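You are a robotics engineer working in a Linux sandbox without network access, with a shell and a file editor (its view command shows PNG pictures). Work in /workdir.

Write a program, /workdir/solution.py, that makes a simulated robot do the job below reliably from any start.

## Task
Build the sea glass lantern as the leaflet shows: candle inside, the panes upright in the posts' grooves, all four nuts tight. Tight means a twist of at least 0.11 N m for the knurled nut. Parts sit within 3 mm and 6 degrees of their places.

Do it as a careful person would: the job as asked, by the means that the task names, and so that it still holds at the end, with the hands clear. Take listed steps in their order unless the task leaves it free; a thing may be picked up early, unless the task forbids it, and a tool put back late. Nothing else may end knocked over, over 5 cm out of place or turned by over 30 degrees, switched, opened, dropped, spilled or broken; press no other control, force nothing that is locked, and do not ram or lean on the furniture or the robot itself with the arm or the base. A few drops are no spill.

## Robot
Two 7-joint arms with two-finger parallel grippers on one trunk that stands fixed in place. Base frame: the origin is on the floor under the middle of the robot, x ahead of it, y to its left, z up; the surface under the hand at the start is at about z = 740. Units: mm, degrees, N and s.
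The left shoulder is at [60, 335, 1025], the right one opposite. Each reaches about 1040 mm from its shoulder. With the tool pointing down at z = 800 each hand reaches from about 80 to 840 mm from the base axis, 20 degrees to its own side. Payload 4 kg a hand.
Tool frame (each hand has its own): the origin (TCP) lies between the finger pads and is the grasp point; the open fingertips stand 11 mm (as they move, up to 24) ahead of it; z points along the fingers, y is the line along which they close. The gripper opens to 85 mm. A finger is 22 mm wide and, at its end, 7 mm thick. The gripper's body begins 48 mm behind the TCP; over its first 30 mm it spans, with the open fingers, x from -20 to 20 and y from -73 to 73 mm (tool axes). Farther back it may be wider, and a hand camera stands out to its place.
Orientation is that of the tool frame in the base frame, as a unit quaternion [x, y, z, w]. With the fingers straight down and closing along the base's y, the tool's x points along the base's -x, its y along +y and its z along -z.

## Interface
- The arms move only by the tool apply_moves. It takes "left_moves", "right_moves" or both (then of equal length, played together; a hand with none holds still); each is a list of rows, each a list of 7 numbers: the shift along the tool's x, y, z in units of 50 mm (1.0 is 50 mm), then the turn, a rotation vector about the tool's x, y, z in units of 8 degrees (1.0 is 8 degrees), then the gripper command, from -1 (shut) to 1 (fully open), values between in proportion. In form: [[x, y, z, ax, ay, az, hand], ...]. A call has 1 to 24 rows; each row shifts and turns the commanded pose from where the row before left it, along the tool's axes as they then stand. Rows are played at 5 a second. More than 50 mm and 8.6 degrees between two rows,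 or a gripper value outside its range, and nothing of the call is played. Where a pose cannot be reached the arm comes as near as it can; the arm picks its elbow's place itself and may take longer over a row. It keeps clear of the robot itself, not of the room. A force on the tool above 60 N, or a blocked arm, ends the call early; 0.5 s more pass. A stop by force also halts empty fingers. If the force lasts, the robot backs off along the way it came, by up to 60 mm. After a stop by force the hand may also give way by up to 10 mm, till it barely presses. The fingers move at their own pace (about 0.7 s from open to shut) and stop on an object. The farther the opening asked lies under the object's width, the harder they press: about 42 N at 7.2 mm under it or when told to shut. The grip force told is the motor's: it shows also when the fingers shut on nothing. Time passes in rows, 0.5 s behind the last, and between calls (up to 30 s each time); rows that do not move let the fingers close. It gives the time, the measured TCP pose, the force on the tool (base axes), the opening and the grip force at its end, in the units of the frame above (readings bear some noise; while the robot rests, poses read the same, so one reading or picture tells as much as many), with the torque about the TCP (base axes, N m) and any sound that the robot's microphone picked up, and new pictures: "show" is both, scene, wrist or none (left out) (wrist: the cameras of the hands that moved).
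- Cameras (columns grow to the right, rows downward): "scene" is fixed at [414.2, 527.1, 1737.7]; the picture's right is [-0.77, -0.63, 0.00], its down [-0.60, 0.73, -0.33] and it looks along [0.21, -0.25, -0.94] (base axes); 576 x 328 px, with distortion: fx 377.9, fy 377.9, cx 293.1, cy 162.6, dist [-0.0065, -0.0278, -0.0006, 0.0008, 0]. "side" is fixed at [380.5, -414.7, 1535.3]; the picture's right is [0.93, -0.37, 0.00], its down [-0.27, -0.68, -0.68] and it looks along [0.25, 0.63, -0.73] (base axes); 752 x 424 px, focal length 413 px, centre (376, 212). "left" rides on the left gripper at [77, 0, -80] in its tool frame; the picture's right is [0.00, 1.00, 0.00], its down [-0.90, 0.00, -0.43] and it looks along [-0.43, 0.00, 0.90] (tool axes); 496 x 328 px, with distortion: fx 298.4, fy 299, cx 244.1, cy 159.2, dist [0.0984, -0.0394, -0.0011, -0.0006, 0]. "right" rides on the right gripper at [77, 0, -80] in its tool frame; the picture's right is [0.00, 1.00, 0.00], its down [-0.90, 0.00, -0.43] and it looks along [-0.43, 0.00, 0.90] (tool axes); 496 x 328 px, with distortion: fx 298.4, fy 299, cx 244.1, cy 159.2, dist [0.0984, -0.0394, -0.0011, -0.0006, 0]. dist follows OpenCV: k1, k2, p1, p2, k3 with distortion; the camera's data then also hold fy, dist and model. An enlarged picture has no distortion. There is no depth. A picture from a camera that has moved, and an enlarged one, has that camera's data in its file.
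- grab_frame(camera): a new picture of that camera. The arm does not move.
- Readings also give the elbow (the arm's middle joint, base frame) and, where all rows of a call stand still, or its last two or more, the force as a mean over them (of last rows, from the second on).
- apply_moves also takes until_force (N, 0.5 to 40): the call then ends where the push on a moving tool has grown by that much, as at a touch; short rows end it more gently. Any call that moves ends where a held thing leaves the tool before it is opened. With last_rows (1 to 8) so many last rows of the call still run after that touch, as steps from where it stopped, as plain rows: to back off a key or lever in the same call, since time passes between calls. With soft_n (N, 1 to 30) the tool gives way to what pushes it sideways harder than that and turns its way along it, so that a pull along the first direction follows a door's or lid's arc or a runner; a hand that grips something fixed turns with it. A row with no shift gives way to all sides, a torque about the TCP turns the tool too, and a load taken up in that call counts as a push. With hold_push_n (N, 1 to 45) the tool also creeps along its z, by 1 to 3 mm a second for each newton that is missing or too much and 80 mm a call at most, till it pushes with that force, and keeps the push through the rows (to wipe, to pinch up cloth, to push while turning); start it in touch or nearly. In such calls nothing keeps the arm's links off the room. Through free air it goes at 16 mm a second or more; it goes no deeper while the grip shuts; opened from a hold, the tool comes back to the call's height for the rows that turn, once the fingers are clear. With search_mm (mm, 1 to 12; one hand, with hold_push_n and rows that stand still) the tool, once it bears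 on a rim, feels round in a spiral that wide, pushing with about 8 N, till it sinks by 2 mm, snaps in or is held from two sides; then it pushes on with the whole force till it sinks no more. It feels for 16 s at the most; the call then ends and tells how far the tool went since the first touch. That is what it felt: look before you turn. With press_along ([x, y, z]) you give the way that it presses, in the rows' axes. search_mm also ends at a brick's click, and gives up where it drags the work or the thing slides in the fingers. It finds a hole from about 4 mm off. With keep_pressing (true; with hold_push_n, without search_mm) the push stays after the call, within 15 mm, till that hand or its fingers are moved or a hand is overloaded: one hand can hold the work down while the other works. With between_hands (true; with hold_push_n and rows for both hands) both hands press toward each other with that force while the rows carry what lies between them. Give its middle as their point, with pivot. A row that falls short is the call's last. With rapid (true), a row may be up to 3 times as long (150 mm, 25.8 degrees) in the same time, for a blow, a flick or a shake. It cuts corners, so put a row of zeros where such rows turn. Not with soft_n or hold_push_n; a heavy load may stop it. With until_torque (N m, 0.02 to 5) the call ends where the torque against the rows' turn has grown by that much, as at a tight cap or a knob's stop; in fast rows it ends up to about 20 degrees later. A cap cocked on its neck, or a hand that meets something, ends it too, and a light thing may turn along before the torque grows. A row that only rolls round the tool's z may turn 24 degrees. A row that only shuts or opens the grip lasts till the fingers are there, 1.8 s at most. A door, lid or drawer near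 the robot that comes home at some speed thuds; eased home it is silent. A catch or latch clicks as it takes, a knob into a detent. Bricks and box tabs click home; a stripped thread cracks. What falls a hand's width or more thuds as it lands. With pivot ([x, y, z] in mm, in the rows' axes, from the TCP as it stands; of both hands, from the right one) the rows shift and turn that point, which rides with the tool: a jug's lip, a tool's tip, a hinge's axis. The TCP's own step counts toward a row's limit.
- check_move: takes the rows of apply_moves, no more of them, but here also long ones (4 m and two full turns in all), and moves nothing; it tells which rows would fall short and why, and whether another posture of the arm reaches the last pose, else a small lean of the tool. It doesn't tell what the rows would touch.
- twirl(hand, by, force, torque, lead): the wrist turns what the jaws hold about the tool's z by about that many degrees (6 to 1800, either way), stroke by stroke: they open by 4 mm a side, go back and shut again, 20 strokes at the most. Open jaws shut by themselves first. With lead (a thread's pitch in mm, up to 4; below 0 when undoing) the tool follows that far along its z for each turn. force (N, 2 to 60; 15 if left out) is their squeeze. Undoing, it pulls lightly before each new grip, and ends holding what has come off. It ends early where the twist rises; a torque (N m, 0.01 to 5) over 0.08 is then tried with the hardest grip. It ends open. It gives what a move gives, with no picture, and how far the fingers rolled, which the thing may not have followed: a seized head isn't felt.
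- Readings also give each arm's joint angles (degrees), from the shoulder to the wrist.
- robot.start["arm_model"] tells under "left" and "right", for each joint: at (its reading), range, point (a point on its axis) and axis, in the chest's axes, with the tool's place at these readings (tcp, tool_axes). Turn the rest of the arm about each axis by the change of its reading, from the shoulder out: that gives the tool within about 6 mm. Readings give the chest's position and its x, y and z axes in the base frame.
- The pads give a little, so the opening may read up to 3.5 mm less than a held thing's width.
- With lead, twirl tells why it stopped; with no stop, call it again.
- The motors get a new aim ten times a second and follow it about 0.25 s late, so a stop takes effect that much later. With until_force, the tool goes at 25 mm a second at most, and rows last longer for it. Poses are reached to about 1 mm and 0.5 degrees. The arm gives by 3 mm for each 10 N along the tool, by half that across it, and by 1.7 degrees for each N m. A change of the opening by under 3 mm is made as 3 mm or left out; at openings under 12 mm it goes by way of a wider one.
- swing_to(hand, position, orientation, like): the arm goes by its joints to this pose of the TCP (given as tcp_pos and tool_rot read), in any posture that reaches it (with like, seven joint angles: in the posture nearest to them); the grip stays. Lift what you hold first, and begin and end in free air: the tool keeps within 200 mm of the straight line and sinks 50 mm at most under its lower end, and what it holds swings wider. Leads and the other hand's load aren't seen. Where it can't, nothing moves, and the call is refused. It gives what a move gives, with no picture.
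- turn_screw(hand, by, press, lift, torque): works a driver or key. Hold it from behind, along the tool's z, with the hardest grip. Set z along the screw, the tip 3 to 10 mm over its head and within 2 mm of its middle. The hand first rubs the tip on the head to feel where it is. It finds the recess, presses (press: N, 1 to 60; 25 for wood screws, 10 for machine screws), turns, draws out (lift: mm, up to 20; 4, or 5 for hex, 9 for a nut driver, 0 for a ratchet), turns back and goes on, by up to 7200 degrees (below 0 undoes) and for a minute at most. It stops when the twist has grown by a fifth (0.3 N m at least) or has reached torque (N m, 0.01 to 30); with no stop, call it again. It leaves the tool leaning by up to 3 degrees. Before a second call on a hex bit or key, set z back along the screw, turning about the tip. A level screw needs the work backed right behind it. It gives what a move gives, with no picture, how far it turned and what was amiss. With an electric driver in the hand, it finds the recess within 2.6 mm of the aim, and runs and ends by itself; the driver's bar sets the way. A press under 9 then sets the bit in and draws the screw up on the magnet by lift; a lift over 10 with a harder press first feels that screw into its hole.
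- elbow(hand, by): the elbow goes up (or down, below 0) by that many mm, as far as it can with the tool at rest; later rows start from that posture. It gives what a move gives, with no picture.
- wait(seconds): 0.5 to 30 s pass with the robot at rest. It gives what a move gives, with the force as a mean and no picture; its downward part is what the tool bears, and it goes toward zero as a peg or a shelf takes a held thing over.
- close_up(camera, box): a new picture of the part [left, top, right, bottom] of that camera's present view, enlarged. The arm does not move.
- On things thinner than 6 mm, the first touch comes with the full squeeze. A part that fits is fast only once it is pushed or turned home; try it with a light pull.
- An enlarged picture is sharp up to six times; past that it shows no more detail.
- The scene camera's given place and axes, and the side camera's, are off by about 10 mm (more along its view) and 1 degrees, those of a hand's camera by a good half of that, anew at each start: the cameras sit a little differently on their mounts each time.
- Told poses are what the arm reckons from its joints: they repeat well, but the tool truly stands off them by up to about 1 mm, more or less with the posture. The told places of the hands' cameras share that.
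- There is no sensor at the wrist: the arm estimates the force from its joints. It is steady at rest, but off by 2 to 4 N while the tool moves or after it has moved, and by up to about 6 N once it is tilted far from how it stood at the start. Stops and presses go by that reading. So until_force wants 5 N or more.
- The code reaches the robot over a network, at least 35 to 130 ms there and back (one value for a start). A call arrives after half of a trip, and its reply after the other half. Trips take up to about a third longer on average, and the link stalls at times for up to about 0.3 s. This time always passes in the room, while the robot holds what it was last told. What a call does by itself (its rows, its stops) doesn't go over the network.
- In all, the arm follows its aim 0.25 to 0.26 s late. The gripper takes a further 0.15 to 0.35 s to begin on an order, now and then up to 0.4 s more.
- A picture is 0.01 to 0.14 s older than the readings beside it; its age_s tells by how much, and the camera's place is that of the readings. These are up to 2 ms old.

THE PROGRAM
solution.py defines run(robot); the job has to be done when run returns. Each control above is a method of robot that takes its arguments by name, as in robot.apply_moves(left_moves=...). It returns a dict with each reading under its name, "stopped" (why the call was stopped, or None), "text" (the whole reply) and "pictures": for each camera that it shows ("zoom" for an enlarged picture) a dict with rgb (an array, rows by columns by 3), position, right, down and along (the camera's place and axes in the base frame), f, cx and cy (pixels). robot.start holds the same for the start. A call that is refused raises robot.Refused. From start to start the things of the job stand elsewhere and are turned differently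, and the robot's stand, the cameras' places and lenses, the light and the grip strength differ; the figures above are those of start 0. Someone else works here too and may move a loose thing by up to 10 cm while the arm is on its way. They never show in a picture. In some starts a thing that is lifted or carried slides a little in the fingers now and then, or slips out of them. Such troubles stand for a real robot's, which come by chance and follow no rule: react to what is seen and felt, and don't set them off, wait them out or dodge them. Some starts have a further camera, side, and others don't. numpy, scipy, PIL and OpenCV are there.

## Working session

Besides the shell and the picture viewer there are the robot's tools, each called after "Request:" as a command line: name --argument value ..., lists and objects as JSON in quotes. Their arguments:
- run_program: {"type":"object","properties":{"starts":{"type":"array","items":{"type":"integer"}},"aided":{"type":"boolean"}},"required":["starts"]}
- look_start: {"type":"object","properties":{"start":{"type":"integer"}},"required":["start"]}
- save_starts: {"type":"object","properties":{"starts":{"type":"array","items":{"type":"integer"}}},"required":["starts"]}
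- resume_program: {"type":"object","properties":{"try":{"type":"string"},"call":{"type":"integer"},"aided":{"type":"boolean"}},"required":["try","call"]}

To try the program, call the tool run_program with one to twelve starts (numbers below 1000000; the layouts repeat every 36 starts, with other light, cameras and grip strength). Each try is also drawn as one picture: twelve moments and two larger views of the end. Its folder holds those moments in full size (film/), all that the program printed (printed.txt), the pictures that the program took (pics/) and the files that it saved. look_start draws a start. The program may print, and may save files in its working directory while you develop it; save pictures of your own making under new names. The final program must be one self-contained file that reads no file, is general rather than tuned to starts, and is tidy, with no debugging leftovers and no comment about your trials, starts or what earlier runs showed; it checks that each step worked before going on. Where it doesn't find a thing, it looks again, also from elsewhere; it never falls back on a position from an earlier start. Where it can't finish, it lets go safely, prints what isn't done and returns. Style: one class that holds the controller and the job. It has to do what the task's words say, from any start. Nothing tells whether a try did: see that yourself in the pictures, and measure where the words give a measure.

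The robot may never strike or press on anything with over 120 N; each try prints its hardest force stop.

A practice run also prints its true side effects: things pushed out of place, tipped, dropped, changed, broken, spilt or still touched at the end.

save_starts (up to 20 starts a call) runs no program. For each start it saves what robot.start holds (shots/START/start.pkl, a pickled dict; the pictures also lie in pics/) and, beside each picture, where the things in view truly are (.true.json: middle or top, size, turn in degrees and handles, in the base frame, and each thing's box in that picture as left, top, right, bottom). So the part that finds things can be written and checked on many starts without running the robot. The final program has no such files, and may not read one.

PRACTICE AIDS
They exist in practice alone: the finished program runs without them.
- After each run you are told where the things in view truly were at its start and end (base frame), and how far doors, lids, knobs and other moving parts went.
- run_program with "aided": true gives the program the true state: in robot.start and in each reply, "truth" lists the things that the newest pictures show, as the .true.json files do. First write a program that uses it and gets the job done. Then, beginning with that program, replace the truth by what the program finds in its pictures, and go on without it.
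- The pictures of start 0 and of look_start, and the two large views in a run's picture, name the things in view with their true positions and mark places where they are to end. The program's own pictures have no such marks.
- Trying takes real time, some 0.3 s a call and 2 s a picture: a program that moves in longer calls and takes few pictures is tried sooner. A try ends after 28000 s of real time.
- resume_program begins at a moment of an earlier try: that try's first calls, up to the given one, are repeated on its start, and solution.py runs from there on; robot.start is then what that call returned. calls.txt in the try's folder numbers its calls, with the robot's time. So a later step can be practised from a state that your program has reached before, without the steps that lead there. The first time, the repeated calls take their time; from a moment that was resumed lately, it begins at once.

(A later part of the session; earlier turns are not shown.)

```bash
cd /workdir; sed -n 1,400p dev/p3_job.py
```

```text
from p2_parts import *


# ---------------------------------------------------------------- finding things in pictures

def glass_only(view):
    """A view with all but the blue and green things hidden."""
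    cool = (np.minimum(view.lab[..., 1], view.lab[..., 2]) < -22).astype(np.uint8)
    return Record(**{**vars(view), "grains": {}, "clear": view.clear * cv2.dilate(cool, np.ones((7, 7), np.uint8))})


def glass_colour(views, pose):
    """Whether the pane at a pose is blue or green; None if it is neither."""
    points = apply(pose, [(x, 0, 92) for x in range(-40, 41, 4)])
    pixels = [project(view, points)[0] for view in views]
    seen = np.vstack([sample(view.lab, where)[in_sight(view, where)] for view, where in zip(views, pixels)])
    _, red, yellow = np.median(seen, axis=0) if len(seen) else np.zeros(3)
    return None if min(red, yellow) > -15 else "blue" if yellow < red else "green"


def best_fit(views, shape, hits, freedom, reaches=(2.0, 1.2, 0.7, 0.5, 0.35), axes=None):
    """The best (score, pose) among the fits from some rough matches."""
    return max((fit(views, shape, pose, freedom, reaches, axes) for _, pose in hits),
               key=lambda hit: hit[0], default=(0.0, None))


def distinct(hits, count):
    """The best matches that stand apart."""
    kept = []
    for hit in sorted(hits, key=lambda hit: -hit[0]):
        if len(kept) < count and hit[0] > 0.1 and all(apart(hit[1], other[1]) > 15 for other in kept):
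            kept.append(hit)
    return kept


def middle_of(kind, pose):
    return apply(pose, kind.solids[0][:3])


def size_of(kind):
    return 2 * norm(kind.solids[0][3:6])


def is_on_roof(part):
    return part.pose[2, 3] > BOARD_TOP + 100


# ---------------------------------------------------------------- the controller and the job

class LanternBuilder:
    """Moves the robot, keeps track of the kit and builds the lantern. A step that fails raises RuntimeError."""

    def __init__(self, robot):
        self.robot = robot
        self.troubles = RuntimeError, robot.Refused
        self.opening = WIDE_OPEN
        self.tool, self.width, self.readings = self.pose_in(robot.start, "left"), WIDE_OPEN, robot.start
        self.mount = self.board = self.held = None
        self.base = Record(kind=BASE, pose=None)
        self.loose, self.built, self.holders = [], [], []

    # ------------------------------------------------------------ moving

    @staticmethod
    def pose_in(reply, hand):
        pose = shift(*reply[hand + "_tcp_pos"])
        pose[:3, :3] = Rotation.from_quat(reply[hand + "_tool_rot"]).as_matrix()
        return pose

    def call(self, control, **arguments):
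        reply = getattr(self.robot, control)(**arguments)
        self.tool, self.width, self.readings = self.pose_in(reply, "left"), reply["left_grip_width"], reply
        if self.held and self.width < self.held.kind.width / 2:
            name, self.held = self.held.kind.name, None
            raise RuntimeError(f"the {name} {LOST}")
        return reply

    def rows(self, here, poses, step):
        rows = []
        for pose in poses:
            start, way, spin = here, (pose - here)[:3, 3], turn_of(inv(here) @ pose)
            count = int(max(norm(way) / step, norm(spin) / 8)) + 1
            for share in np.arange(1, count + 1) / count:
                there = shift(*share * way) @ start @ turn(*share * spin)
                change, here = inv(here) @ there, there
                rows.append(np.r_[change[:3, 3] / 50, turn_of(change) / 8, 2 * self.opening / WIDE_OPEN - 1].tolist())
        return rows

    def follow(self, poses, step, **options):
        """Takes the tool through poses; tells whether it got to the end without being stopped."""
        rows = self.rows(self.tool, poses, step)
        return not any(self.call("apply_moves", left_moves=rows[first:first + 24], **options)["stopped"]
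                       for first in range(0, len(rows), 24))

    def glide(self, *poses, step=40.0):
        """Takes the tool through poses in free air; if it falls short, tries once more with the elbow raised."""
        for path in (poses, poses[-1:]):
            if not self.follow(path + path[-1:], step):
                self.call("wait", seconds=1.0)
                raise RuntimeError("the arm was stopped on its way")
            if norm((self.tool - path[-1])[:3, 3]) < 8 and norm(turn_of(inv(self.tool) @ path[-1])) < 3:
                return
            with suppress(self.robot.Refused):
                self.call("elbow", hand="left", by=200)
        raise RuntimeError("the arm fell short of its aim")

    def press(self, height, step, force):
        """Lowers the tool gently to a height, or until it touches something."""
        self.follow([shift(z=height - self.tool[2, 3]) @ self.tool], step, until_force=force)

    def set_fingers(self, opening):
        self.opening = float(opening)
        self.follow([self.tool], 1.0)

    def aloft(self, tool):
        """A pose raised until the hand and its load clear everything on the table."""
        points = hand_points(WIDE_OPEN, 20)
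        if self.held:
            points = np.vstack([points, apply(self.held.hold, corners_of(self.held.kind.solids[0]))])
        cruise = CRUISE if self.has_roof() else CRUISE - 35
        return shift(z=max(cruise - apply(tool, points)[:, 2].min(), 0)) @ tool

    def travel(self, goal):
        """Goes up, across and down to a pose."""
        self.raise_elbow()
        start, end, path = self.aloft(self.tool), self.aloft(goal), []
        for a, b in ((self.tool, start), (start, end), (end, goal)):
            turning = 4 * norm(turn_of(inv(a) @ blend(a, b, 0.25)))
            count = int(np.ceil(max(norm((b - a)[:3, 3]) / 36, turning / 7.2) - 0.01))
            leg = [blend(a, b, (i + 1) / count) for i in range(count)]
            path += [within_reach(self.aloft(pose) if a is start else pose) for pose in leg]
        if path:
            self.glide(*path)

    def get_ready(self):
        """Parks the right hand aside and puts the left arm in a posture with room to roll either way."""
        right = self.pose_in(self.robot.start, "right")
        self.call("apply_moves", right_moves=self.rows(right, [placed(right, (300, -560, 1080))], 40.0))
        self.unwind()

    def unwind(self):
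        """Lifts the hand well clear and swings the arm into a posture with room to roll either way."""
        self.follow([within_reach(shift(z=rise) @ self.aloft(self.tool)) for rise in (0, 50)], 30.0)
        rest = shift(z=50) @ self.aloft(REST)
        with suppress(self.robot.Refused):
            self.call("swing_to", hand="left", position=rest[:3, 3].tolist(), like=[0, 20, 0, 90, 0, 60, 0],
                      orientation=Rotation.from_matrix(rest[:3, :3]).as_quat().tolist())

    def raise_elbow(self):
        """Brings the elbow back on top if it has drifted aside, and the arm into its usual posture if it has left that."""
        joints = self.readings["left_joint angles"]
        if joints[1] < 0 or abs(joints[2]) > 95:
            self.unwind()
        elif abs((self.readings["left_elbow"] - SHOULDER) @ unit(np.cross(wrist_of(self.tool), (0, 0, 1)))) > 110:
            self.call("elbow", hand="left", by=200)

    def roll_to(self, angle, step=23.0, **options):
        """Rolls the upright tool to an angle clockwise from facing outward; tells whether it got there unstopped."""
        way = angle - wrap(heading(wrist_of(self.tool)) - heading(self.tool[:3, 0]))
        count = int(abs(way) / step) + 1
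        row = [0, 0, 0, 0, 0, way / count / 8, 2 * self.opening / WIDE_OPEN - 1]
        return not self.call("apply_moves", left_moves=[row] * count, **options)["stopped"]

    # ------------------------------------------------------------ what stands where

    def has_roof(self):
        return any(part.kind is ROOF for part in self.built)

    def ground(self, point, kind):
        """The height at which a loose part of a kind rests at a place; a nut may have fallen on the roof."""
        if kind is NUT and self.has_roof() and np.abs(apply(inv(self.base.pose), (*point[:2], 0))[:2]).max() < 70:
            return self.base.pose[2, 3] + NUT_HOME
        return BOARD_TOP if distance(BOARD.solids, apply(inv(self.board), (*point[:2], TABLE))) < 0 else TABLE

    def in_holder(self, pose):
        """The pose of a pane as its top shows it, drawn back over the slot of the holder in which it may lean."""
        for holder in self.holders:
            along, across, _ = (inv(holder) @ pose)[:3, 3]
            if abs(along) < 40 and abs(across) < 10:
                return shift(*holder[:3, 1] * (np.clip(across, -1.5, 1.5) - across)) @ pose
        return pose

    def lantern(self, *added):
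        """The base with all that is on it, as one shape."""
        edges, solids = [BASE.edges], list(BASE.solids)
        for part in self.built + list(added):
            edges.append(moved_edges(part.seat, part.kind.edges[::1 if part.kind is ROOF else 3]))
            solids += [(*apply(part.seat, solid[:3]), *np.abs(part.seat[:3, :3]).round() @ solid[3:6], solid[6])
                       for solid in part.kind.solids]
        return make_shape(edges, solids, count=1)

    def crowding(self, tool, part):
        """How tight it is for the hand at a pose, with all but one part in its way; infinite where it would touch."""
        points = apply(tool, hand_points(part.kind.opening, part.kind.width))
        if min(points[:, 2].min() - TABLE, distance(BOARD.solids, apply(inv(self.board), points)).min()) < 0.2:
            return np.inf
        gap = self.clearance(points, part)
        return np.inf if gap < 2.5 else max(12 - gap, 0) / 3

    def clearance(self, points, *spared):
        """How far points keep from the board's edge, the leaflet behind it and the parts, but for some."""
        things = [(part.pose, part.kind.solids) for part in self.loose + [self.base] if all(part is not other for other in spared)]
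        things += [(self.base.pose @ part.seat, ROOFED if part.kind is ROOF else part.kind.solids) for part in self.built]
        things += [(pose, [block(36, 11.5, 0, HOLDER_HEIGHT)]) for pose in self.holders]
        things += [(shift(z=-9.5) @ self.board, BOARD.solids),
                   (self.board @ shift(185, 0, -12) @ turn(y=12), [block(40, 370, 0, 350, (40, 0))])]
        middle = points.mean(0)
        span = norm(points - middle, axis=1).max() + 100
        return min(distance(solids, apply(inv(pose), points)).min() for pose, solids in things
                   if distance(solids, apply(inv(pose), middle)) < span or solids is BOARD.solids)

    def plan(self, part, goals, entry, grips=None):
        """The easiest way to take a part and to lower it, from `entry` above, to one of some poses; or None."""
        kind, best, least = part.kind, None, np.inf
        picks = []
        for (bother, hold), angle in product(grips or kind.grips, kind.leans):
            lean = turn(x=angle)
            tool, up = part.pose @ lean @ hold, 36 * (part.pose @ lean if kind is PANE else np.eye(4))[:3, 2]
            picks.append((bother + abs(angle) / 2 + max(strain(tool), strain(shift(*up) @ tool)), lean, hold, up))
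        for taking, lean, hold, up in sorted(picks, key=lambda pick: pick[0]):
            if taking < least:
                taking += self.crowding(part.pose @ lean @ hold, part)
            for goal in goals if taking < least else []:
                cost = taking + max(strain(goal @ hold), strain(shift(z=entry + kind.slack + 4) @ goal @ hold))
                if cost < least:
                    cost += self.crowding(goal @ hold, part)
                if cost < least:
                    best, least = Record(cost=cost, grip=hold, lean=lean, up=up, goal=goal), cost - 0.1
        return best

    # ------------------------------------------------------------ looking

    def hiding(self, load):
        """The corners of what covers part of the hand camera's picture."""
        corners = [corners_of(np.add(solid, (0, 0, 0, 1, 0.5, 1, 0))) for solid in finger_blocks(self.width)[:8]]
        if load and self.held:
            corners += [apply(self.held.hold, corners_of(np.add(solid, (0, 0, 0, 2, 2, 2, 0))))
                        for solid in self.held.kind.solids]
        return [apply(self.tool, points) for points in corners]

    def picture(self, pixel=FRAME / 2, height=FRAME[1]):
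        half = FRAME / 2 * np.clip(height / FRAME[1], 1 / 6, 1)
        middle = np.clip(pixel, half, FRAME - half)
        box = np.round(np.r_[middle - half, middle + half]).astype(int).tolist()
        return self.robot.close_up(camera="left", box=box)["pictures"]["zoom"]

    def look(self, point=None, size=None, load=True):
        """The hand camera's whole view, or its enlarged view of so many mm round a point."""
        camera = self.tool @ self.mount
        if point is None:
            return make_view(self.picture(), camera, self.hiding(load))
        pixel, depth = project(Record(camera=camera, **vars(self.lens)), point)
        return make_view(self.picture(pixel, self.lens.f * size / max(depth, 1)), camera, self.hiding(load))

    def calibrate(self):
        """Finds how the camera truly sits on the hand, from how the open fingers show in it."""
        told = self.robot.start["pictures"]["left"]
        camera = shift(*told["position"])
        camera[:3, :3] = Rotation.from_matrix(np.c_[told["right"], told["down"], told["along"]]).as_matrix()
        rough = inv(self.pose_in(self.robot.start, "left")) @ camera
        self.lens = Record(f=told["f"], centre=np.array([told["cx"], told["cy"]]))
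        for aside in (0, -120, 120):
            self.glide(placed(downward(0, 18), (530, 330 + aside, 1020)))
            view = make_view(self.picture(), rough)
            hits = match(view, FINGERS, [shift(*rough[:3, 2] * depth) for depth in range(-24, 25, 2)], 30, normal=rough[:3, 2])
            _, pose = best_fit([view], FINGERS, hits[:3], (9, 9, 9, 0.3, 0.3, 0.3))
            pixels, depths = project(view, apply(pose, [(4, -46, -9), (4, 46, -9)]))
            views = [make_view(self.picture(pixel, 42 * view.f / depth), rough) for pixel, depth in zip(pixels, depths)]
            score, pose = fit(views, FINGERS, pose, (9, 9, 9, 3, 3, 3), (1.0, 0.6, 0.4, 0.3, 0.2, 0.2, 0.15))
            if score > 0.6 and norm(turn_of(pose)) < 3:
                self.mount = inv(pose) @ rough
                return
        raise RuntimeError("the hand camera doesn't show the fingers")

    def spot(self, views, kind, rests):
        """The likeliest places of a kind of part in views from straight above, as (score, pose)."""
        found, levels = [], [BOARD_TOP] + [BOARD_TOP + NUT_HOME] * (kind is NUT and self.has_roof())
        for view, level in product(views, levels):
            under = shift(*view.camera[:2, 3], level) @ rests
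            hits = match(glass_only(view) if kind is PANE else view, kind, under, count=kind.count + 2)
            for _, pose in distinct(hits, kind.count + 3):
                foot, drop = pose[:3, 3], level - self.ground(pose[:3, 3], kind)
                pose = placed(pose, on_plane(view, project(view, foot)[0], foot - (0, 0, drop)))
                hits = match(view, kind, [pose @ turn(z=angle) for angle in (-3, 0, 3) if abs(drop) < 20], 12)
                score, pose = best_fit([view], kind, hits[:1], (5, 5, 0, 0, 0, 5), (3, 2, 1))
                if score:
                    found.append((score * in_sight(view, seen_edges(view, kind, pose)[1]).mean() ** 0.5, pose))
        return distinct(found, 3 * kind.count + 2)

    def survey(self):
        """Looks the table over, from more places if something is missing, and notes where everything is."""
        self.set_fingers(WIDE_OPEN)
        views = []
        for stations in OVERVIEWS:
            for x, y, yaw in stations:
                tool = downward(yaw, 25.5)
                self.travel(within_reach(placed(tool, (x, y, TABLE + 400) - (tool @ self.mount)[:3, 3])))
                views.append(self.look())
            found = self.find_board(views) and self.find_lantern(views)
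            if found and self.find_loose(views, fallen=stations is not OVERVIEWS[0]):
                return
        if not found:
            raise RuntimeError("the base isn't to be seen on its board")

    def find_board(self, views):
        if self.board is None:
            turns = [turn(z=angle) for angle in range(-6, 7)]
            hits = [match(view, BOARD, shift(*view.camera[:2, 3], BOARD_TOP) @ turns)[0] for view in views]
            score, board = best_fit(views, BOARD, hits, (9, 9, 0, 0, 0, 3), (6, 3, 2, 1))
            self.board = board if score > 0.4 else None
        return self.board is not None

    def find_lantern(self, views):
        """Notes the base's pose, by the quarter turn that keeps its label where it was; tells whether it was seen."""
        rests = spins(3, 180 if len(self.built) > 1 else 90)
        score, pose = max(self.spot(views, self.lantern(), rests), key=lambda hit: hit[0], default=(0.0, None))
        if score > 0.3:
            quarters = 0 if self.base.pose is None else round(turn_of(inv(pose) @ self.base.pose)[2] / 90)
            self.base.pose = pose @ turn(z=90 * quarters)
        return score > 0.3

    def find_loose(self, views, fallen):
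        """Notes the parts that aren't on the lantern yet; tells whether all of them were seen."""
        self.loose = []
        for kind in (ROOF, PANE, POST, CANDLE, NUT):
            missing = kind.count - sum(part.kind is kind for part in self.built)
            sure = 1.0 if kind is LEAFLET[len(self.built)][0] else 0.7 if kind is NUT else 0.5
            for score, pose in self.spot(views, kind, kind.rests + kind.falls * fallen) if missing else []:
                part = Record(kind=kind, pose=pose, colour=glass_colour(views, pose) if kind is PANE else None)
                if missing and score > 0.3 and (kind is not PANE or part.colour) and self.stands_free(part):
                    if score > sure or self.examine(part) and self.stands_free(part):
                        self.loose.append(part)
                        missing -= 1
        self.holders += [part.pose for part in self.loose
                         if part.kind is PANE and all(apart(part.pose, holder) > 40 for holder in self.holders)]
        return len(self.loose + self.built) == len(LEAFLET)

    def stands_free(self, part):
        """Whether a part that seems to show stands before the leaflet, and where no other is known to be."""
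        middle, others = middle_of(part.kind, part.pose), [(other.kind, other.pose) for other in self.loose]
        if is_on_roof(part):
            others += [(NUT, self.base.pose @ other.seat) for other in self.built if other.kind is NUT]
        else:
            others.append((BASE, self.base.pose))
        return apply(inv(self.board), middle)[0] < 175 and all(
            distance(kind.solids, apply(inv(pose), (*middle[:2], pose[2, 3] + 5))) > 8 for kind, pose in others)

    def viewpoints(self, part, span, slant):
        """Poses from which the camera sees a part from about so far off and so slanted: the best from each of three sides."""
        point, found = middle_of(part.kind, part.pose), []
        for yaw in heading(point - SHOULDER) + np.array([0, 70, -70]):
            options = []
            for pitch in (0, 12, 25, 38, 50):
                camera = downward(yaw, pitch) @ self.mount
                tool = within_reach(self.aloft(placed(downward(yaw, pitch), point - apply(camera, (0, 0, span)))))
                camera = tool @ self.mount
                sight = point - camera[:3, 3]
                hidden = self.clearance(point - np.linspace(0.08, 0.8, 40)[:, None] * sight, part) < 10
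                off_middle, off_plumb = np.degrees(np.arccos(np.clip([unit(sight) @ camera[:3, 2], -unit(sight)[2]], -1, 1)))
                options.append((strain(tool) + 9 * hidden + (off_middle / 10) ** 2 + ((off_plumb - slant) / (5 if part.kind is NUT else 10)) ** 2, tool))
            found.append(min(options, key=lambda option: option[0]))
        return [tool for cost, tool in sorted(found, key=lambda option: option[0]) if cost < np.inf]

    def examine(self, part):
        """Goes to look at a loose part closely, from a second side if need be; tells whether it is there."""
        for tool in self.viewpoints(part, 300 if part.kind is ROOF else 250, 25 if part.kind is NUT else 12)[:2]:
            self.travel(tool)
            if self.sight(part, afresh=True):
                return part.kind is not POST or tilt_of(part.pose) < 45 or self.examine_fallen(part)
        return False

    def examine_fallen(self, part):
        """Measures a long part that has fallen over from three sides, since either end may rest on something."""
        kind, middle, views = part.kind, middle_of(part.kind, part.pose), []
        nearer = unit((self.tool @ self.mount)[:3, 3] - middle)
        for tool in self.viewpoints(part, 250, 30):
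            self.travel(tool)
            views.append(self.look(middle, size_of(kind) + 45))
        poses = [placed(part.pose, middle + rise * nearer) @ turn(y=tilt, z=roll) @ shift(*-middle_of(kind, turn()))
                 for rise, tilt, roll in product(range(-21, 31, 3), range(-16, 17, 4), (-15, 0, 15))]
        hits = sorted(((support(views, kind, pose, 1.0), pose) for pose in poses), key=lambda hit: -hit[0])
        score, part.pose = best_fit(views, kind, hits[:12], (9,) * 6, (3, 2, 1.2, 0.7, 0.5))
        return score > 0.45

    def guesses(self, part):
        """The ways in which a part may rest where it was last seen."""
        kind, middle = part.kind, middle_of(part.kind, part.pose)
        return shift(*middle[:2], self.ground(middle, kind)) @ (kind.rests + kind.falls)

    def sight(self, part, afresh=False):
        """Measures a loose part from where the hand is; tells whether it was seen."""
        kind, fits = part.kind, []
        view = self.look(middle_of(kind, part.pose), size_of(kind) + (45 if afresh else 20))
        hits = match(view, kind, self.guesses(part) if afresh else [part.pose], 20, cell=0.4 if kind is NUT else 0.8)
        for _, pose in hits[:8 if kind is NUT else 5]:
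            aslant = kind is NUT and 0.1 < abs(pose[2, 2]) < 0.98
            axes = placed(turn(z=heading(pose[:3, 1]) - 90), middle_of(kind, pose))
            fits.append(fit([view], kind, pose, (5, 5, 0.3 * (kind is ROOF), 0, 3 * aslant, 5), axes=axes))
        score, pose = max(fits, key=lambda hit: (hit[0] - 0.4) * len(seen_edges(view, kind, hit[1])[0]), default=(0.0, None))
        if score > 0.45:
```

```bash
cd /workdir; sed -n 400,810p dev/p3_job.py
```

```text
        if score > 0.45:
            part.pose = self.in_holder(pose) if kind is PANE else pose
        return score > 0.45

    def sight_lantern(self, seat=np.eye(4)):
        """Measures the lantern from where the hand is, most closely at the rods by a seat; tells whether it was seen."""
        shape, view = self.lantern(), self.look()
        for angles, reach in (([0], 4), (range(-42, 43, 3), 130)):
            hits = match(view, shape, [self.base.pose @ turn(z=angle) for angle in angles], reach, cell=1.2)
            hits = [match(view, shape, [pose], 10)[0] for _, pose in hits[:4]]
            score, pose = best_fit([view], shape, hits, (5, 5, 0.1, 0, 0, 3))
            if score > 0.4:
                break
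        else:
            return False
        tips = apply(pose, np.c_[RODS, np.full(4, ROD_TOP - 3)][np.argsort(norm(RODS - seat[:2, 3], axis=1))])
        views = [self.look(tip, 36) for tip in tips[in_sight(view, project(view, tips)[0])][:2]]
        if views:
            spare = len(views) - 1
            score, closer = fit(views, ROD_TIPS, pose, (1, 1, 0.5 * spare, 0, 0, 0.5 * spare), (0.9, 0.6, 0.4, 0.3))
            pose = closer if score > 0.4 else pose
        self.base.pose = pose
        return True

    def sight_built(self, part):
        """Measures a part at its seat on the lantern from where the hand is; tells whether it was seen."""
        kind, top = part.kind, part.kind.solids[0][2] + part.kind.solids[0][5]
        shape = make_shape([moved_edges(part.seat, kind.edges)], self.lantern(part).solids)
        axes = shift(*apply(self.base.pose @ part.seat, (0, 0, top)))
        view = self.look(axes[:3, 3], 3 * kind.solids[0][3] + 30)
        tilts = [turn()] + [turn(*way) for way in circle(2, 8) if kind is ROOF]
        guesses = [axes @ tilt @ turn(z=angle) @ inv(axes) @ self.base.pose for tilt in tilts
                   for angle in ((-7, 0, 7) if kind is POST else (0,))]
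        freedom = (2, 2, 2, 2, 2, 5) if kind is ROOF else (2, 2, 0.3, 0.5, 0.5, 5 * (kind is POST or kind is PANE))
        score, pose = best_fit([view], shape, match(view, shape, guesses, 3, cell=0.5)[:4], freedom, axes=axes)
        part.pose = (pose if score > 0.4 else self.base.pose) @ part.seat
        return score > 0.4

    def examine_built(self, part):
        """Measures how a part stands off its seat on the lantern, from farther off if need be."""
        if part.kind is ROOF or not self.sight_built(part):
            part.pose, self.opening = self.base.pose @ part.seat, WIDE_OPEN
            for tool in self.viewpoints(part, 280, 5):
                self.travel(tool)
                if self.sight_built(part):
                    break
            else:
                raise RuntimeError(f"the {part.kind.name} doesn't show in its place")
        return inv(self.base.pose @ part.seat) @ part.pose

    def examine_lantern(self):
        self.opening = WIDE_OPEN
        for tool in self.viewpoints(self.base, 340, 0):
            self.travel(tool)
            if self.sight_lantern():
                return
        raise RuntimeError("the lantern isn't where it was")

    def read_label(self):
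        """Turns the base's frame so that its red label lies on the -y side."""
        self.examine_lantern()
        strips = np.array([[(x, -y, 15) for x in range(-24, 25, 4)] for y in np.arange(72, 80, 0.25)])
        for closer in (False, True):
            redness = []
            for spin in spins(90):
                side = self.base.pose @ spin
                if closer:
                    self.travel(within_reach(shift(*apply(side, (0, -90, 0))[:2] - (self.tool @ self.mount)[:2, 3]) @ self.tool))
                view = self.look(apply(side, (0, -76, 12)), 80)
                redness.append(np.median(sample(view.lab, project(view, apply(side, strips))[0])[..., 1], axis=1).max())
            if np.diff(np.sort(redness))[-1] > 10:
                self.base.pose = self.base.pose @ spins(90)[int(np.argmax(redness))]
                return
        raise RuntimeError("the base's label isn't to be seen")

    def gauge(self):
        """Measures how the held part sits in the fingers; gives how far it has slid down. A pane shows only edge-on."""
        if self.held.kind is PANE:
            return 0.0
        part, pads = self.held, self.tool @ shift(z=fingertip(self.width) - 11)
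        kind, pose = part.kind, self.tool @ part.hold
        pixels = project(Record(camera=self.tool @ self.mount, **vars(self.lens)), apply(pose, corners_of(kind.solids[0])))[0]
        low, high = np.clip([pixels.min(0) - 20, pixels.max(0) + 20], 0, FRAME)
        view = make_view(self.picture((low + high) / 2, ((high - low) / FRAME).max() * FRAME[1]),
                         self.tool @ self.mount, self.hiding(False))
        freedom = (3, 0.3, 3, 0.3, 3, 0 if kind is CANDLE else 0.5)
        score, found = fit([view], kind, pose, freedom, axes=pads)
        slid = [shift(z=-down) @ pads @ turn(y=angle) @ inv(pads) @ pose
                for down in range(-3, 28, 3) for angle in (range(-15, 16, 3) if down in (0, 6) else (-2, 0, 2))]
        other = best_fit([view], kind, match(view, kind, slid, 6, cell=0.5, normal=pads[:3, 2])[:3], freedom, axes=pads)
        if other[0] > score + 0.03:
            score, found = other
        if score < 0.3:
            raise RuntimeError(f"the {kind.name} doesn't show in the fingers")
        part.hold = inv(self.tool) @ found
        return pose[2, 3] - found[2, 3]

    def lookout(self, tool, seat):
        """A pose near another, and turned alike, from which the rods by a seat show past the held part."""
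        view, options = self.look(), []
        view.clear = cv2.erode(view.clear, np.ones((25, 25), np.uint8))
        tips = apply(self.base.pose, np.c_[RODS, np.full(4, ROD_TOP)])
        deck = apply(self.base.pose, skin(BASE.solids[:1], 40))
        worth = np.where(norm(RODS - seat[:2, 3], axis=1) < 60, 3.0, 1.0)
        level = turn(z=heading(tool[:3, 0]))
        for way in product((-160, -120, -90, -60, -30, 0, 30), (-150, -110, -70, -35, 0, 35, 70, 110, 150), (0, 40, 80)):
            option = within_reach(shift(*apply(level, way)) @ self.aloft(tool))
            view.camera = option @ self.mount
            shown = np.sort(worth * in_sight(view, project(view, tips)[0]))[-2:].sum()
            shown += 2 * in_sight(view, project(view, deck)[0]).mean()
            options.append((shown - norm((option - tool)[:3, 3]) / 120 - min(strain(option), 99) / 5, option))
        return max(options, key=lambda option: option[0])[1]

    # ------------------------------------------------------------ handling parts

    def grasp(self, part, plan):
        """Closes the fingers on a part, after a last look at it from just above."""
        kind = part.kind
        self.opening = kind.opening
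        aim = part.pose @ plan.lean @ plan.grip
        self.travel(within_reach(shift(z=60) @ aim))
        if not self.sight(part):
            raise RuntimeError(f"the {kind.name} isn't where it was")
        tool = part.pose @ plan.lean @ plan.grip
        if apart(tool, aim) > 8:
            raise RuntimeError(f"the {kind.name} has been moved")
        self.glide(shift(*plan.up) @ tool)
        self.reach_for(tool, kind)
        self.set_fingers(0)
        if abs(self.width - kind.width) > 3:
            raise RuntimeError(f"the fingers missed the {kind.name}")

    def reach_for(self, tool, kind):
        """Moves the open fingers gently round a part."""
        self.follow([tool], 5.0, until_force=8)
        if self.tool[2, 3] - tool[2, 3] > 4:
            raise RuntimeError(f"something is in the fingers' way at the {kind.name}")

    def take(self, part, plan):
        """Grips a part, lifts it a little and looks whether it is held well."""
        self.grasp(part, plan)
        part.pose = part.pose @ plan.lean
        part.hold = inv(self.tool) @ part.pose
        part.hold = shift(y=-apply(part.hold, plan.grip[:3, 3])[1]) @ part.hold
        self.loose = [other for other in self.loose if other is not part]
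        self.held = part
        self.glide(shift(*plan.up) @ self.tool, step=8.0)
        if self.gauge() > 12:
            raise RuntimeError(f"the {part.kind.name} has slid to the fingertips")

    def let_go(self):
        """Opens the fingers and draws them up off the part."""
        opening = self.held.kind.opening if self.held else min(self.width + 14, WIDE_OPEN)
        self.held = None
        self.set_fingers(opening)
        self.glide(within_reach(shift(z=35) @ self.tool), step=15.0)

    def lower(self, pose, entry):
        """Lowers the held part to a pose, into a place that begins `entry` above it; backs out if it lands too high."""
        goal, slack = pose @ inv(self.held.hold), self.held.kind.slack
        home, clear = goal[2, 3], entry + slack
        if apart(self.tool, goal) > 8:
            self.travel(within_reach(shift(z=clear + 10) @ goal))
        self.glide(shift(z=clear + 2) @ goal)
        self.press(home + max(entry - 12, -3), 1.5, 6)
        if 2 < self.tool[2, 3] - home < entry - 6:
            self.press(min(home + slack, self.tool[2, 3]), 5.0, 12)
            self.press(home - 4, 1.5, 8)
        if not entry or self.tool[2, 3] - home < slack:
            return True
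        self.glide(shift(z=home + clear + 10 - self.tool[2, 3]) @ self.tool, step=10.0)
        return False

    def insert(self, seat):
        """Brings the held part to its seat on the lantern, feeling round for the way in if it lands on something."""
        part, entry = self.held, self.held.kind.entry
        for offsets in part.kind.feeling:
            self.travel(self.lookout(shift(z=entry) @ self.base.pose @ seat @ inv(part.hold), seat))
            self.gauge()
            if not self.sight_lantern(seat):
                raise RuntimeError("the lantern isn't where it was")
            if any(self.lower(shift(*offset) @ self.base.pose @ seat, entry) for offset in offsets):
                break
        else:
            raise RuntimeError(f"the {part.kind.name} doesn't go into its place")
        if part.kind is ROOF:
            self.follow([shift(*offset, -1.5) @ self.tool for offset in [*circle(1.2, 8), (0, 0)]], 5.0)
        self.let_go()

    def set_down(self, pose):
        """Puts the held part down on the table, on the board or into its holder."""
        part = self.held
        entry = HOLDER_HEIGHT if part.kind is PANE else 0
        for offsets in FEELING:
            if any(self.lower(shift(*offset) @ pose, entry) for offset in offsets):
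                break
            with suppress(RuntimeError):
                self.gauge()
        else:
            self.press(self.tool[2, 3] - entry - 15, 1.5, 6)
        self.let_go()
        part.pose = pose
        self.loose.append(part)

    def free_spots(self, part):
        """Level places within easy reach, the roomiest and nearest first."""
        found = []
        for x, y in product(range(400, 700, 40), range(-100, 620, 40)):
            rim_gap = abs(distance([block(170, 370, -999, 999)], apply(inv(self.board), (x, y, TABLE))))
            if rim_gap > part.kind.solids[0][3] + 20 and 430 < norm((x, y) - SHOULDER[:2]) < 640:
                room = min(self.clearance(np.array([(x, y, BOARD_TOP + 150.0)]), part),
                           *[norm(other.pose[:2, 3] - (x, y)) - norm(other.kind.solids[0][3:5]) for other in self.loose + [self.base] if other is not part])
                found.append((min(room, 110) - norm(part.pose[:2, 3] - (x, y)) / 20, shift(x, y, self.ground((x, y), part.kind))))
        return [pose for _, pose in sorted(found, key=lambda spot: -spot[0])]

    def shift_over(self, part):
        """Sets a part down nearer, and more upright if it can, as a step toward a grip that will do for mounting it."""
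        for rests, spot in product(part.kind.lays, self.free_spots(part)[:9:2] if part.kind is not PANE else []):
            plan = self.plan(part, spot @ rests, 10)
            if plan:
                self.take(part, plan)
                self.set_down(plan.goal)
                return
        raise RuntimeError(f"there is no way to grip the {part.kind.name}")

    # ------------------------------------------------------------ the job

    def draw_base_near(self):
        """Slides the base toward the robot by its ring, if the arm can't work all round it where it stands."""
        for _ in range(3):
            if norm(self.base.pose[:2, 3] - SHOULDER[:2]) < EASY_REACH + 15:
                return
            slide, in_the_way = self.slide_for_base()
            if norm(slide[:3, 3]) < 5:
                return
            for nut in in_the_way:
                self.examine(nut)
                self.shift_over(nut)
            plan = self.plan(self.base, [slide @ self.base.pose], 0)
            if not plan:
                raise RuntimeError("the base is out of reach")
            self.grasp(self.base, plan)
            self.follow([slide @ self.tool], 5.0, until_force=20)
            self.base.pose = slide @ self.base.pose
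            self.let_go()
            self.examine_lantern()

    def slide_for_base(self):
        """The shortest slide that brings the base within easy reach, and the nuts that lie in its way."""
        base, nuts, options = self.base, [part for part in self.loose if part.kind is NUT], []
        outline = apply(base.pose, rim(oblong(77, 77), 15, 1, 6)[:, :3])
        margin = min(self.clearance(outline, base, *nuts) - 1, 8)
        for length, way in product(range(0, 130, 8), circle(1, 36)):
            path = np.linspace(0.2, 1, 5)[:, None] * (*length * way, 0)
            excess = norm((base.pose[:3, 3] + path[-1] - SHOULDER)[:2]) - EASY_REACH
            if length == 0 or way @ (SHOULDER[:2] - base.pose[:2, 3]) > 0:
                gap = self.clearance((outline + path[:, None]).reshape(-1, 3), base, *nuts)
                near = [nut for nut in nuts if distance(BASE.solids, apply(inv(base.pose), nut.pose[:3, 3] - path)).min() < 30]
                if gap > margin:
                    options.append((6 * max(excess, 0) + length + 50 * len(near) - min(gap, 20), shift(*path[-1]), near))
        return min(options, key=lambda option: option[0])[1:]

    def mount_part(self, kind, seats, colour):
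        """Takes a loose part of a kind, the highest or else the farthest, to one of some seats that is still free."""
        seats = [seat for seat in seats if all(part.kind is not kind or apart(part.seat, seat) > 1 for part in self.built)]
        choice = [part for part in self.loose if part.kind is kind and part.colour == colour]
        if not choice:
            raise RuntimeError(f"no loose {kind.name} is to be seen")
        part = max(choice, key=lambda part: (is_on_roof(part), norm(part.pose[:2, 3] - SHOULDER[:2])))
        part.seat = min(seats, key=lambda seat: apart(self.base.pose @ seat, part.pose))
        if apart(self.base.pose @ part.seat, part.pose) > 6 or tilt_of(part.pose) > 20:
            self.seat_part(part, self.plan_mounting(part, seats))
        if kind is NUT:
            self.tighten(part)
        self.loose = [other for other in self.loose if other is not part]
        self.built.append(part)

    def plan_mounting(self, part, seats):
        """The way to take a part to one of some seats, after setting it down otherwise where there is none."""
        kind = part.kind
        goals = [self.base.pose @ seat @ spin for seat, spin in product(seats, kind.alike)]
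        camera_on_top = [(bother, hold) for bother, hold in kind.grips if hold[2, 0] > -0.01]
        for _ in range(5):
            if not self.examine(part):
                raise RuntimeError(f"the {kind.name} isn't where it was")
            plan = self.plan(part, goals, kind.entry, camera_on_top)
            if plan:
                return plan
            self.shift_over(part)
        raise RuntimeError(f"the {kind.name} doesn't come to lie so that it can be mounted")

    def seat_part(self, part, plan):
        """Puts a part on the lantern, and looks whether it sits right; if not, lifts it and puts it in anew."""
        kind, part.seat = part.kind, inv(self.base.pose) @ plan.goal
        for _ in range(3):
            self.take(part, plan)
            try:
                self.insert(part.seat)
            except RuntimeError:
                if self.held or apart(self.tool, self.base.pose @ part.seat) > 30:
                    raise
                self.let_go()
            off = self.examine_built(part)
            if norm((middle_of(kind, off) - middle_of(kind, turn()))[:2]) < 3.2 and (kind is not ROOF or tilt_of(off) < 1):
                return
            plan.lean, plan.up = turn(), (0, 0, 36)
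        raise RuntimeError(f"the {kind.name} doesn't sit right")

    def square_posts(self):
        """Looks whether the panes have twisted any post, and pushes that straight against its rod."""
        for _ in range(4):
            self.examine_lantern()
            twisted = [part for part in self.built if part.kind is POST and abs(turn_of(self.examine_built(part))[2]) > 3]
            if not twisted:
                return
            self.opening = 10.0
            for post in twisted:
                faces = [shift(*post.seat[:2, 3], 106 + fingertip(10)) @ spin @ shift(x=20) for spin in spins(90)]
                face, tool = min(((self.base.pose @ face, self.base.pose @ face @ downward(yaw))
                                  for face in faces for yaw in (0, 180) if np.abs(face[:2, 3]).max() > 60),
                                 key=lambda option: strain(option[1]))
                ready = shift(*8 * face[:3, 0]) @ tool
                self.travel(shift(z=25) @ ready)
                self.glide(ready, step=10.0)
                self.follow([tool, tool], 1.5, until_force=6)
                self.glide(ready, shift(z=40) @ ready, step=10.0)

    def sight_nut(self, part):
        """Measures a nut on its rod from two sides; gives how far it stands above the roof."""
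        top, views = apply(self.base.pose, (*part.seat[:2, 3], ROD_TOP)), []
        self.opening = 50.0
        for yaw in (40, -40):
            self.travel(within_reach(placed(downward(heading(top - SHOULDER) + yaw), top + (0, 0, 82))))
            views.append(self.look(top, 50))
        hits = match(views[0], NUT, [shift(*top - (0, 0, depth)) for depth in (12, 8, 4)], 12, cell=0.4)
        score, part.pose = best_fit(views, NUT, hits, (3, 3, 5, 2, 2, 0), (3, 2, 1.2, 0.7, 0.5))
        if score < 0.45 or part.pose[2, 3] < self.base.pose[2, 3] + NUT_HOME - 2:
            raise RuntimeError("the nut doesn't show upright on its rod")
        return part.pose[2, 3] - self.base.pose[2, 3] - NUT_HOME

    def stroke(self, angle, step):
        """Takes a new hold of the nut between the fingers and turns it on; tells whether the twist stopped it."""
        self.set_fingers(32)
        self.roll_to(-angle / 2)
        self.set_fingers(0)
        if abs(self.width - NUT.width) > 3:
            raise RuntimeError("the fingers missed the nut on its rod")
        return not self.roll_to(angle / 2, step, until_torque=TWIST)

    def tighten(self, part):
        """Runs a nut down its rod, fast and then slowly, till it resists twice in a row or the pads slip round it."""
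        gap = self.sight_nut(part)
        for strokes in (8, 5, 8, 5):
            tool = placed(downward(heading(part.pose[:3, 3] - SHOULDER)), part.pose[:3, 3])
            tool[2, 3] = self.base.pose[2, 3] + NUT_LOOSE + fingertip(NUT.width)
            self.opening = 32.0
            self.glide(shift(z=20) @ tool)
            self.reach_for(tool, NUT)
            for _ in range(int((min(gap, 4.6) - 0.5) / THREAD_PITCH * 360 / 315)):
                if self.stroke(315, 23.0):
                    break
            resists = any(self.stroke(180, 7.6) and self.stroke(45, 4.0) for _ in range(strokes))
            self.let_go()
            self.roll_to(0)
            before, gap = gap, self.sight_nut(part)
            if resists and gap < 1.2 or before - gap < 0.5 and gap < 2.2:
                return
        raise RuntimeError("the nut doesn't run down to the roof")

    def empty_hand(self):
        """Puts back what is held, lets go and lifts the hand clear."""
        if self.held:
            self.set_down(self.held.pose)
        elif self.opening == 0:
            self.let_go()
        self.travel(within_reach(self.aloft(self.tool)))

    def assemble(self):
        """Looks how things stand and does the leaflet's steps that are still to be done."""
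        if self.mount is None:
            self.get_ready()
            self.calibrate()
        self.empty_hand()
        self.survey()
        if not self.built:
            self.read_label()
            self.draw_base_near()
        for kind, seats, colour in LEAFLET[len(self.built):]:
            if kind is ROOF:
                self.square_posts()
            self.mount_part(kind, seats, colour)

    def build(self):
        """Does the job, taking it up again after each setback, and ends with the hand empty and clear."""
        setbacks = Counter()
        while len(self.built) < len(LEAFLET) and setbacks[len(self.built)] < 12:
            try:
                self.assemble()
            except self.troubles as trouble:
                print(f"Setback: {trouble}.")
                setbacks[len(self.built)] += 1 if LOST in str(trouble) else 2
        with suppress(*self.troubles):
            self.empty_hand()
            self.travel(REST)
        undone = [kind.name for kind, _, _ in LEAFLET[len(self.built):]]
        print("Not done: " + ", ".join(undone) if undone else "The lantern is built and its nuts are tight.")


def run(robot):
    LanternBuilder(robot).build()
```

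```bash
cd /workdir; cat dev/x_p.py; cat dev/hooks.py; cat dev/dry.py; cat dev/lg.sh; cat dev/build.py
```

```text
_mp = LanternBuilder.mount_part
def _mp2(self, kind, seats, colour):
    if kind is not PANE: return _mp(self, kind, seats, colour)
    rng = np.random.default_rng(int(self.base.pose[0, 3]))
    for kind, seats, colour in LEAFLET[5:9]:
      try:
        part = max([p for p in self.loose if p.kind is PANE and p.colour == colour], key=lambda p: p.pose[0, 3])
        try: plan = self.plan_mounting(part, seats)
        finally: self.loose = [p for p in self.loose if p is not part]
        seat = inv(self.base.pose) @ plan.goal
        self.take(part, plan)
        goal = self.lookout(shift(z=96) @ plan.goal @ inv(part.hold), seat)
        k = rng.integers(0, 5); rows0 = self.rows
        def rows(*a):
            r = rows0(*a); self.held = None
            for x in r[k:]: x[6] = -0.6
            return r
        self.rows = rows; self.travel(goal); del self.rows
        self.set_fingers(85); tool = downward(0, 25.5)
        self.travel(within_reach(placed(tool, (*part.pose[:2, 3] - (30, 30), TABLE + 370) - (tool @ self.mount)[:3, 3])))
        print('drop row', k, 'view', self.look().n, end='; ')
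      except RuntimeError as e: print(e, end='; '); self.held = None
    LEAFLET[:] = LEAFLET[:5]; raise RuntimeError('end')
LanternBuilder.mount_part = _mp2


# ======== DEV HOOKS
import pickle as _pk, time as _tm, traceback as _tb
np.set_printoptions(precision=2, suppress=True, linewidth=200)
_S = Record(n=0, log=None, clock=0, t0=_tm.time(), truth=[], fits=[], depth=0)
def _log(*a):
    if _S.log is None: _S.log = open('log.txt', 'w')
    print('%6.1f' % _S.clock + ' ' * _S.depth, *a, file=_S.log, flush=True)
def _ps(P): return 'None' if P is None else '%s y%.1f t%.1f' % (P[:3, 3], heading(P[:3, 2 if 20 < tilt_of(P) < 160 else 0]), tilt_of(P))
_mv, _fit = make_view, fit
def make_view(picture, camera, hiding=()):
    v = _mv(picture, camera, hiding); _S.n += 1; v.n = _S.n
    _pk.dump(dict(n=_S.pic, f=picture['f'], cx=picture['cx'], cy=picture['cy'], camera=camera, hiding=list(hiding), tool=_S.me.tool, width=_S.me.width), open('v%03d.pk' % _S.n, 'wb'))
    return v
def fit(views, shape, pose, *a, **k):
    s, P = _fit(views, shape, pose, *a, **k); _S.fits.append(([v.n for v in views], shape, s, P, pose)); return s, P
class _Robot:
    def __init__(s, r): s.r = r; s.start = r.start; s.Refused = r.Refused; _S.pic = 0; _S.calls = 0
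    def __getattr__(s, name):
        def f(**k):
            r = getattr(s.r, name)(**k); _S.clock = r.get('clock', _S.clock); _S.calls += 1
            if name == 'close_up':
                _S.pic += 1; _S.truth = r.get('truth') or []
            if 'left_tcp_pos' in r:
                txt = ' | '.join(l.replace('the force on the tool changed by as much as was asked', 'TOUCH') for l in r['text'].split('\n') if not l.startswith(('left_', 'right_', 'clock', 'chest', 'left joints', 'right joints')))
                _log('.%d' % _S.calls, name[:5], len(k.get('left_moves', [])), {a: b for a, b in k.items() if a in ('until_force', 'until_torque', 'torque')} or '', np.array(r['left_tcp_pos']), 'F', r['left_contact_force'], 'T', r['left_ft_torque'], 'w', r['left_grip_width'], r['left_grasp_force'], np.round(r['left_joint angles']).astype(int).tolist(), txt)
            return r
        return f
def _wrap(name):
    fn = getattr(LanternBuilder, name)
    def g(self, *a, **k):
        _S.me = self; n0 = len(_S.fits); part = a[0] if a and hasattr(a[0], 'kind') else self.held
        before = part.hold.copy() if name == 'gauge' else self.base.pose if name == 'sight_lantern' else None
        if name in ('mount_part',):
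            _pk.dump({k: v for k, v in vars(self).items() if k not in ('robot', 'troubles')}, open('state%d.pk' % _S.calls, 'wb'))
        if name not in _QUIET: _log('>', name, part.kind.name if part else getattr(a[0], 'name', '') if a else '', 'rt%.0f' % (_tm.time() - _S.t0))
        _S.depth += 1; r = None
        try:
            r = fn(self, *a, **k); return r
        except RuntimeError as e:
            _log('!!', name, e); raise
        finally:
            _S.depth -= 1
            best = {}
            for vs, shape, s, P, P0 in _S.fits[n0:]:
                key = (tuple(vs), id(shape))
                if key not in best or s > best[key][2]: best[key] = (vs, shape, s, P, P0)
            del _S.fits[n0:]
            if name not in ('survey',):
                for vs, shape, s, P, P0 in best.values():
                    nm = getattr(shape, 'name', '?'); T = [t for t in _S.truth if (nm if nm != '?' else 'base') in t['name']]
                    T = min(T, key=lambda t: norm(np.array(t['centre'][:2]) - P[:2, 3])) if T else None
                    if name != 'sight_built' or s < 0.6: _log('=', name, nm, 'v', vs, '%.2f' % s, _ps(P), *(('TRUE', T['centre'][:2], T['foot_top_z'][0], T.get('yaw'), T.get('tilt')) if T else ()))
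                    _pk.dump((vs, shape.edges.astype(np.float32), shape.solids, s, P, P0, name, nm), open('fits.pk', 'ab'))
            if name == 'survey':
                _log('= base', _ps(self.base.pose))
                for p in self.loose: _log('= loose', p.kind.name, p.colour, _ps(p.pose))
            if name == 'plan': _log('= plan', r and ('%.1f' % r.cost, 'pick', _ps(part.pose @ r.lean @ r.grip), 'place', _ps(r.goal @ r.grip), 'lean', turn_of(r.lean)[0].round()))
            if name == 'gauge':
                c = apply(inv(before), (0, 0, 13)); _log('= slid', part.kind.name, apply(part.hold, c) - (0, 0, 13), turn_of(part.hold @ inv(before)), 'foot', (part.hold - before)[:3, 3])
            if name == 'sight_built':
                c = (self.base.pose @ part.seat)[:2, 3]; T = [t for t in _S.truth if part.kind.name in t['name'] and norm(t['centre'][:2] - c) < 20]; b = [t['yaw'] for t in _S.truth if 'base' in t['name']]
                _log('= off', part.kind.name, r, middle_of(part.kind, inv(self.base.pose @ part.seat) @ part.pose)[:2], turn_of(inv(self.base.pose @ part.seat) @ part.pose), 'TRUE', [(t['foot_top_z'][0], wrap(t['yaw'] - b[0], 90), t['tilt']) for t in T if b])
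            if name == 'sight_lantern': _log('= moved', (self.base.pose - before)[:3, 3], '%.2f' % turn_of(self.base.pose @ inv(before))[2], r)
    setattr(LanternBuilder, name, g)
_QUIET = ('sight', 'gauge', 'plan', 'sight_lantern', 'sight_nut', 'sight_built')
for _n in 'calibrate survey examine sight sight_lantern read_label gauge plan take insert set_down shift_over draw_base_near mount_part sight_nut tighten empty_hand examine_fallen sight_built square_posts'.split():
    if hasattr(LanternBuilder, _n): _wrap(_n)
_run = run
def run(robot):
    try: _run(_Robot(robot))
    except Exception: print(_tb.format_exc()[-400:])
    print('clock', _S.clock, 'real %.0f' % (_tm.time() - _S.t0), 'pics', _S.n)
"""kinematic dry run on all layouts with vision stubbed"""
import sys,json,glob,pickle,time; sys.path.insert(0,'/workdir/dev')
from vt import NOM
from p3_job import *
def things(s):
    T={}
    for f in glob.glob(f'/workdir/shots/{s}/pics/*.true.json'):
        j=json.load(open(f))
        for t in (j if isinstance(j,list) else j['things']): T[(t['name'],tuple(t['centre']))]=t
    return list(T.values())
class Dry(LanternBuilder):
    def __init__(s,n):
        super().__init__(Record(Refused=ZeroDivisionError,start=pickle.load(open(f'/workdir/shots/{n}/start.pkl','rb')))); s.T=things(n); s.out=[]; s.n=0
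    def get_ready(s): s.tool=placed(downward(0,10),(470,330,1020))
    def calibrate(s): s.mount=NOM; s.lens=Record(f=298.4,centre=np.array([244.,159]))
    def follow(s,poses,step,**k): s.n+=len(s.rows(s.tool,poses,step))+2.5; s.tool=poses[-1]; s.width=max(s.opening,s.w if hasattr(s,'w') else 0); return True
    def picture(s,*a): return dict(rgb=np.zeros((324,496,3)),f=302.9,cx=248,cy=162)
    def survey(s,*a,**k):
        if s.board is not None: raise KeyError('resurvey')
        c=min(t['centre'] for t in s.T if 'post' in t['name']); s.board=shift(c[0]+105,c[1]-165,752)
        for t in s.T:
            for k in (BASE,CANDLE,POST,PANE,ROOF,NUT):
                if k.name in t['name']:
                    P=shift(*t['centre'][:2],t['foot_top_z'][0])@turn(z=90 if k is PANE else t.get('yaw') or 0)
                    if k is NUT:
                        P=P@turn(z=-90)@turn(y=t.get('tilt',0)); P=shift(z=max(740,t['foot_top_z'][0])-apply(P,k.edges[:,:3])[:,2].min())@P
                    if k is BASE: s.base.pose=P
                    else: s.loose.append(Record(kind=k,pose=P,colour=t['name'].split()[0] if k is PANE else None))
        s.holders=[p.pose for p in s.loose if p.kind is PANE]; s.b0=s.base.pose
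    def sight(s,*a,**k): return True
    sight_lantern=gauge=read_label=sight
    def examine_built(s,p): return np.eye(4)
    def raise_elbow(s): pass
    def attempt(s,f,*a): return f(*a)
    def square_posts(s): pass
    def tighten(s,part,*a):
        rod=part.seat[:2,3]
        t=placed(downward(0),apply(s.base.pose,(*rod,133+26+18)))
        if strain(t)==np.inf: s.out.append('NUTFAR%.0f'%norm(wrist_of(t)))
    def plan(s,part,*a):
        r=super().plan(part,*a); s.w=part.kind.width
        s.out.append(part.kind.name[:2]+('%.0f/%.0f'%(r.cost,180-tilt_of(r.grip))+('L%.0f'%abs(turn_of(r.lean)[0]) if abs(turn_of(r.lean)[0])>1 else '') if r else '--')); return r
if __name__=='__main__':
  for n in map(int,sys.argv[1:]) if sys.argv[1:] else range(36):
    d=Dry(n); t0=time.time()
    try: d.assemble()
    except (RuntimeError,KeyError) as e: d.out.append('FAIL %s'%e)
    print(n,'d%.0f>%.0f'%(apart(d.b0,d.base.pose),norm(d.base.pose[:2,3]-SHOULDER[:2])),' '.join(d.out),'%.0fs %.0fs'%(d.n/5,time.time()-t0),flush=True)
#!/bin/bash
# lg.sh RUN from to
sed -n "$2,$3p" /workdir/runs/$1/log.txt | sed 's/; the commanded.*//; s/ T \[[^]]*\]//; s/np.float64//; s/stopped in row/row/; s/ (left hand)//; s/  */ /g; s/\[-\?[0-9]*\(, -\?[0-9]*\)\{6\}\]//; s/until_force/uf/' | cut -c1-${4:-170}
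import sys
parts=[open(f'/workdir/dev/{n}.py').read() for n in ('p1_core','p2_parts','p3_job')]
src=parts[0]+''.join(p.split('\n',1)[1] for p in parts[1:])
for extra in sys.argv[1:]: src+=open(f'/workdir/dev/{extra}.py').read()
open('/workdir/solution.py','w').write(src); compile(src,'solution.py','exec'); print(len(src.split('\n')),'lines')
```

```bash
cd /workdir; grep -n "pane\|Setback\|missed" runs/029_start113/log.txt | cut -c1-170 | tail -50; tail -20 runs/029_start113/printed.txt | cut -c1-200
```

```text
23:  60.2 = loose pane blue [591.42 593.64 752.  ] y90.0 t0.0
24:  60.2 = loose pane green [661.52 594.44 752.  ] y89.7 t0.0
25:  60.2 = loose pane blue [732.07 594.69 752.  ] y90.2 t0.0
26:  60.2 = loose pane green [802.14 594.58 752.  ] y90.3 t0.0
185: 212.1 > examine pane rt287
187: 214.9  = sight pane v [64] 0.71 [801.18 594.07 752.  ] y90.0 t0.0 TRUE [801.0, 594.0] 752.0 -90.0 0
189: 214.9 > take pane rt291
191: 218.6  = sight pane v [65] 0.89 [800.95 593.91 752.  ] y89.9 t0.0 TRUE [801.0, 594.0] 752.0 -90.0 0
196: 225.1  = slid pane [0. 0. 0.] [0. 0. 0.] foot [0. 0. 0.]
200: 233.0 > examine pane rt314
202: 234.8  = sight pane v [68] 0.56 [724.26 594.59 752.  ] y90.1 t0.0 TRUE [728.0, 594.0] 752.0 -90.0 5
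204: 234.8 > take pane rt317
206: 238.4  = sight pane v [69] 0.83 [725.48 594.37 752.  ] y89.9 t0.0 TRUE [728.0, 594.0] 752.0 -90.0 5
210: 247.2  !! take the fingers missed the pane
211: 247.2 > examine pane rt335
213: 250.9  = sight pane v [70] 0.53 [680.53 592.1  752.  ] y23.4 t0.0 TRUE [680.0, 588.0] 838.0 -156.0 19
215: 250.9 > take pane rt344
219: 254.5  = sight pane v [71] 0.02 [694.78 578.03 752.  ] y22.9 t0.0 TRUE [658.0, 595.0] 752.0 -90.0 5
220: 254.5  !! take the pane isn't where it was
221: 254.5 > examine pane rt351
223: 256.5  = sight pane v [72] 0.75 [590.94 594.24 752.  ] y90.1 t0.0 TRUE [590.0, 594.0] 752.0 -90.0 0
225: 256.5 > take pane rt354
227: 259.9  = sight pane v [73] 0.95 [590.45 594.23 752.  ] y90.1 t0.0 TRUE [590.0, 594.0] 752.0 -90.0 0
232: 266.2  = slid pane [0. 0. 0.] [-0.  0.  0.] foot [0. 0. 0.]
drop row 1 view 67; the fingers missed the pane; the pane isn't where it was; drop row 0 view 75; Setback: end.
The lantern is built and its nuts are tight.
clock 280.7 real 380 pics 75
```

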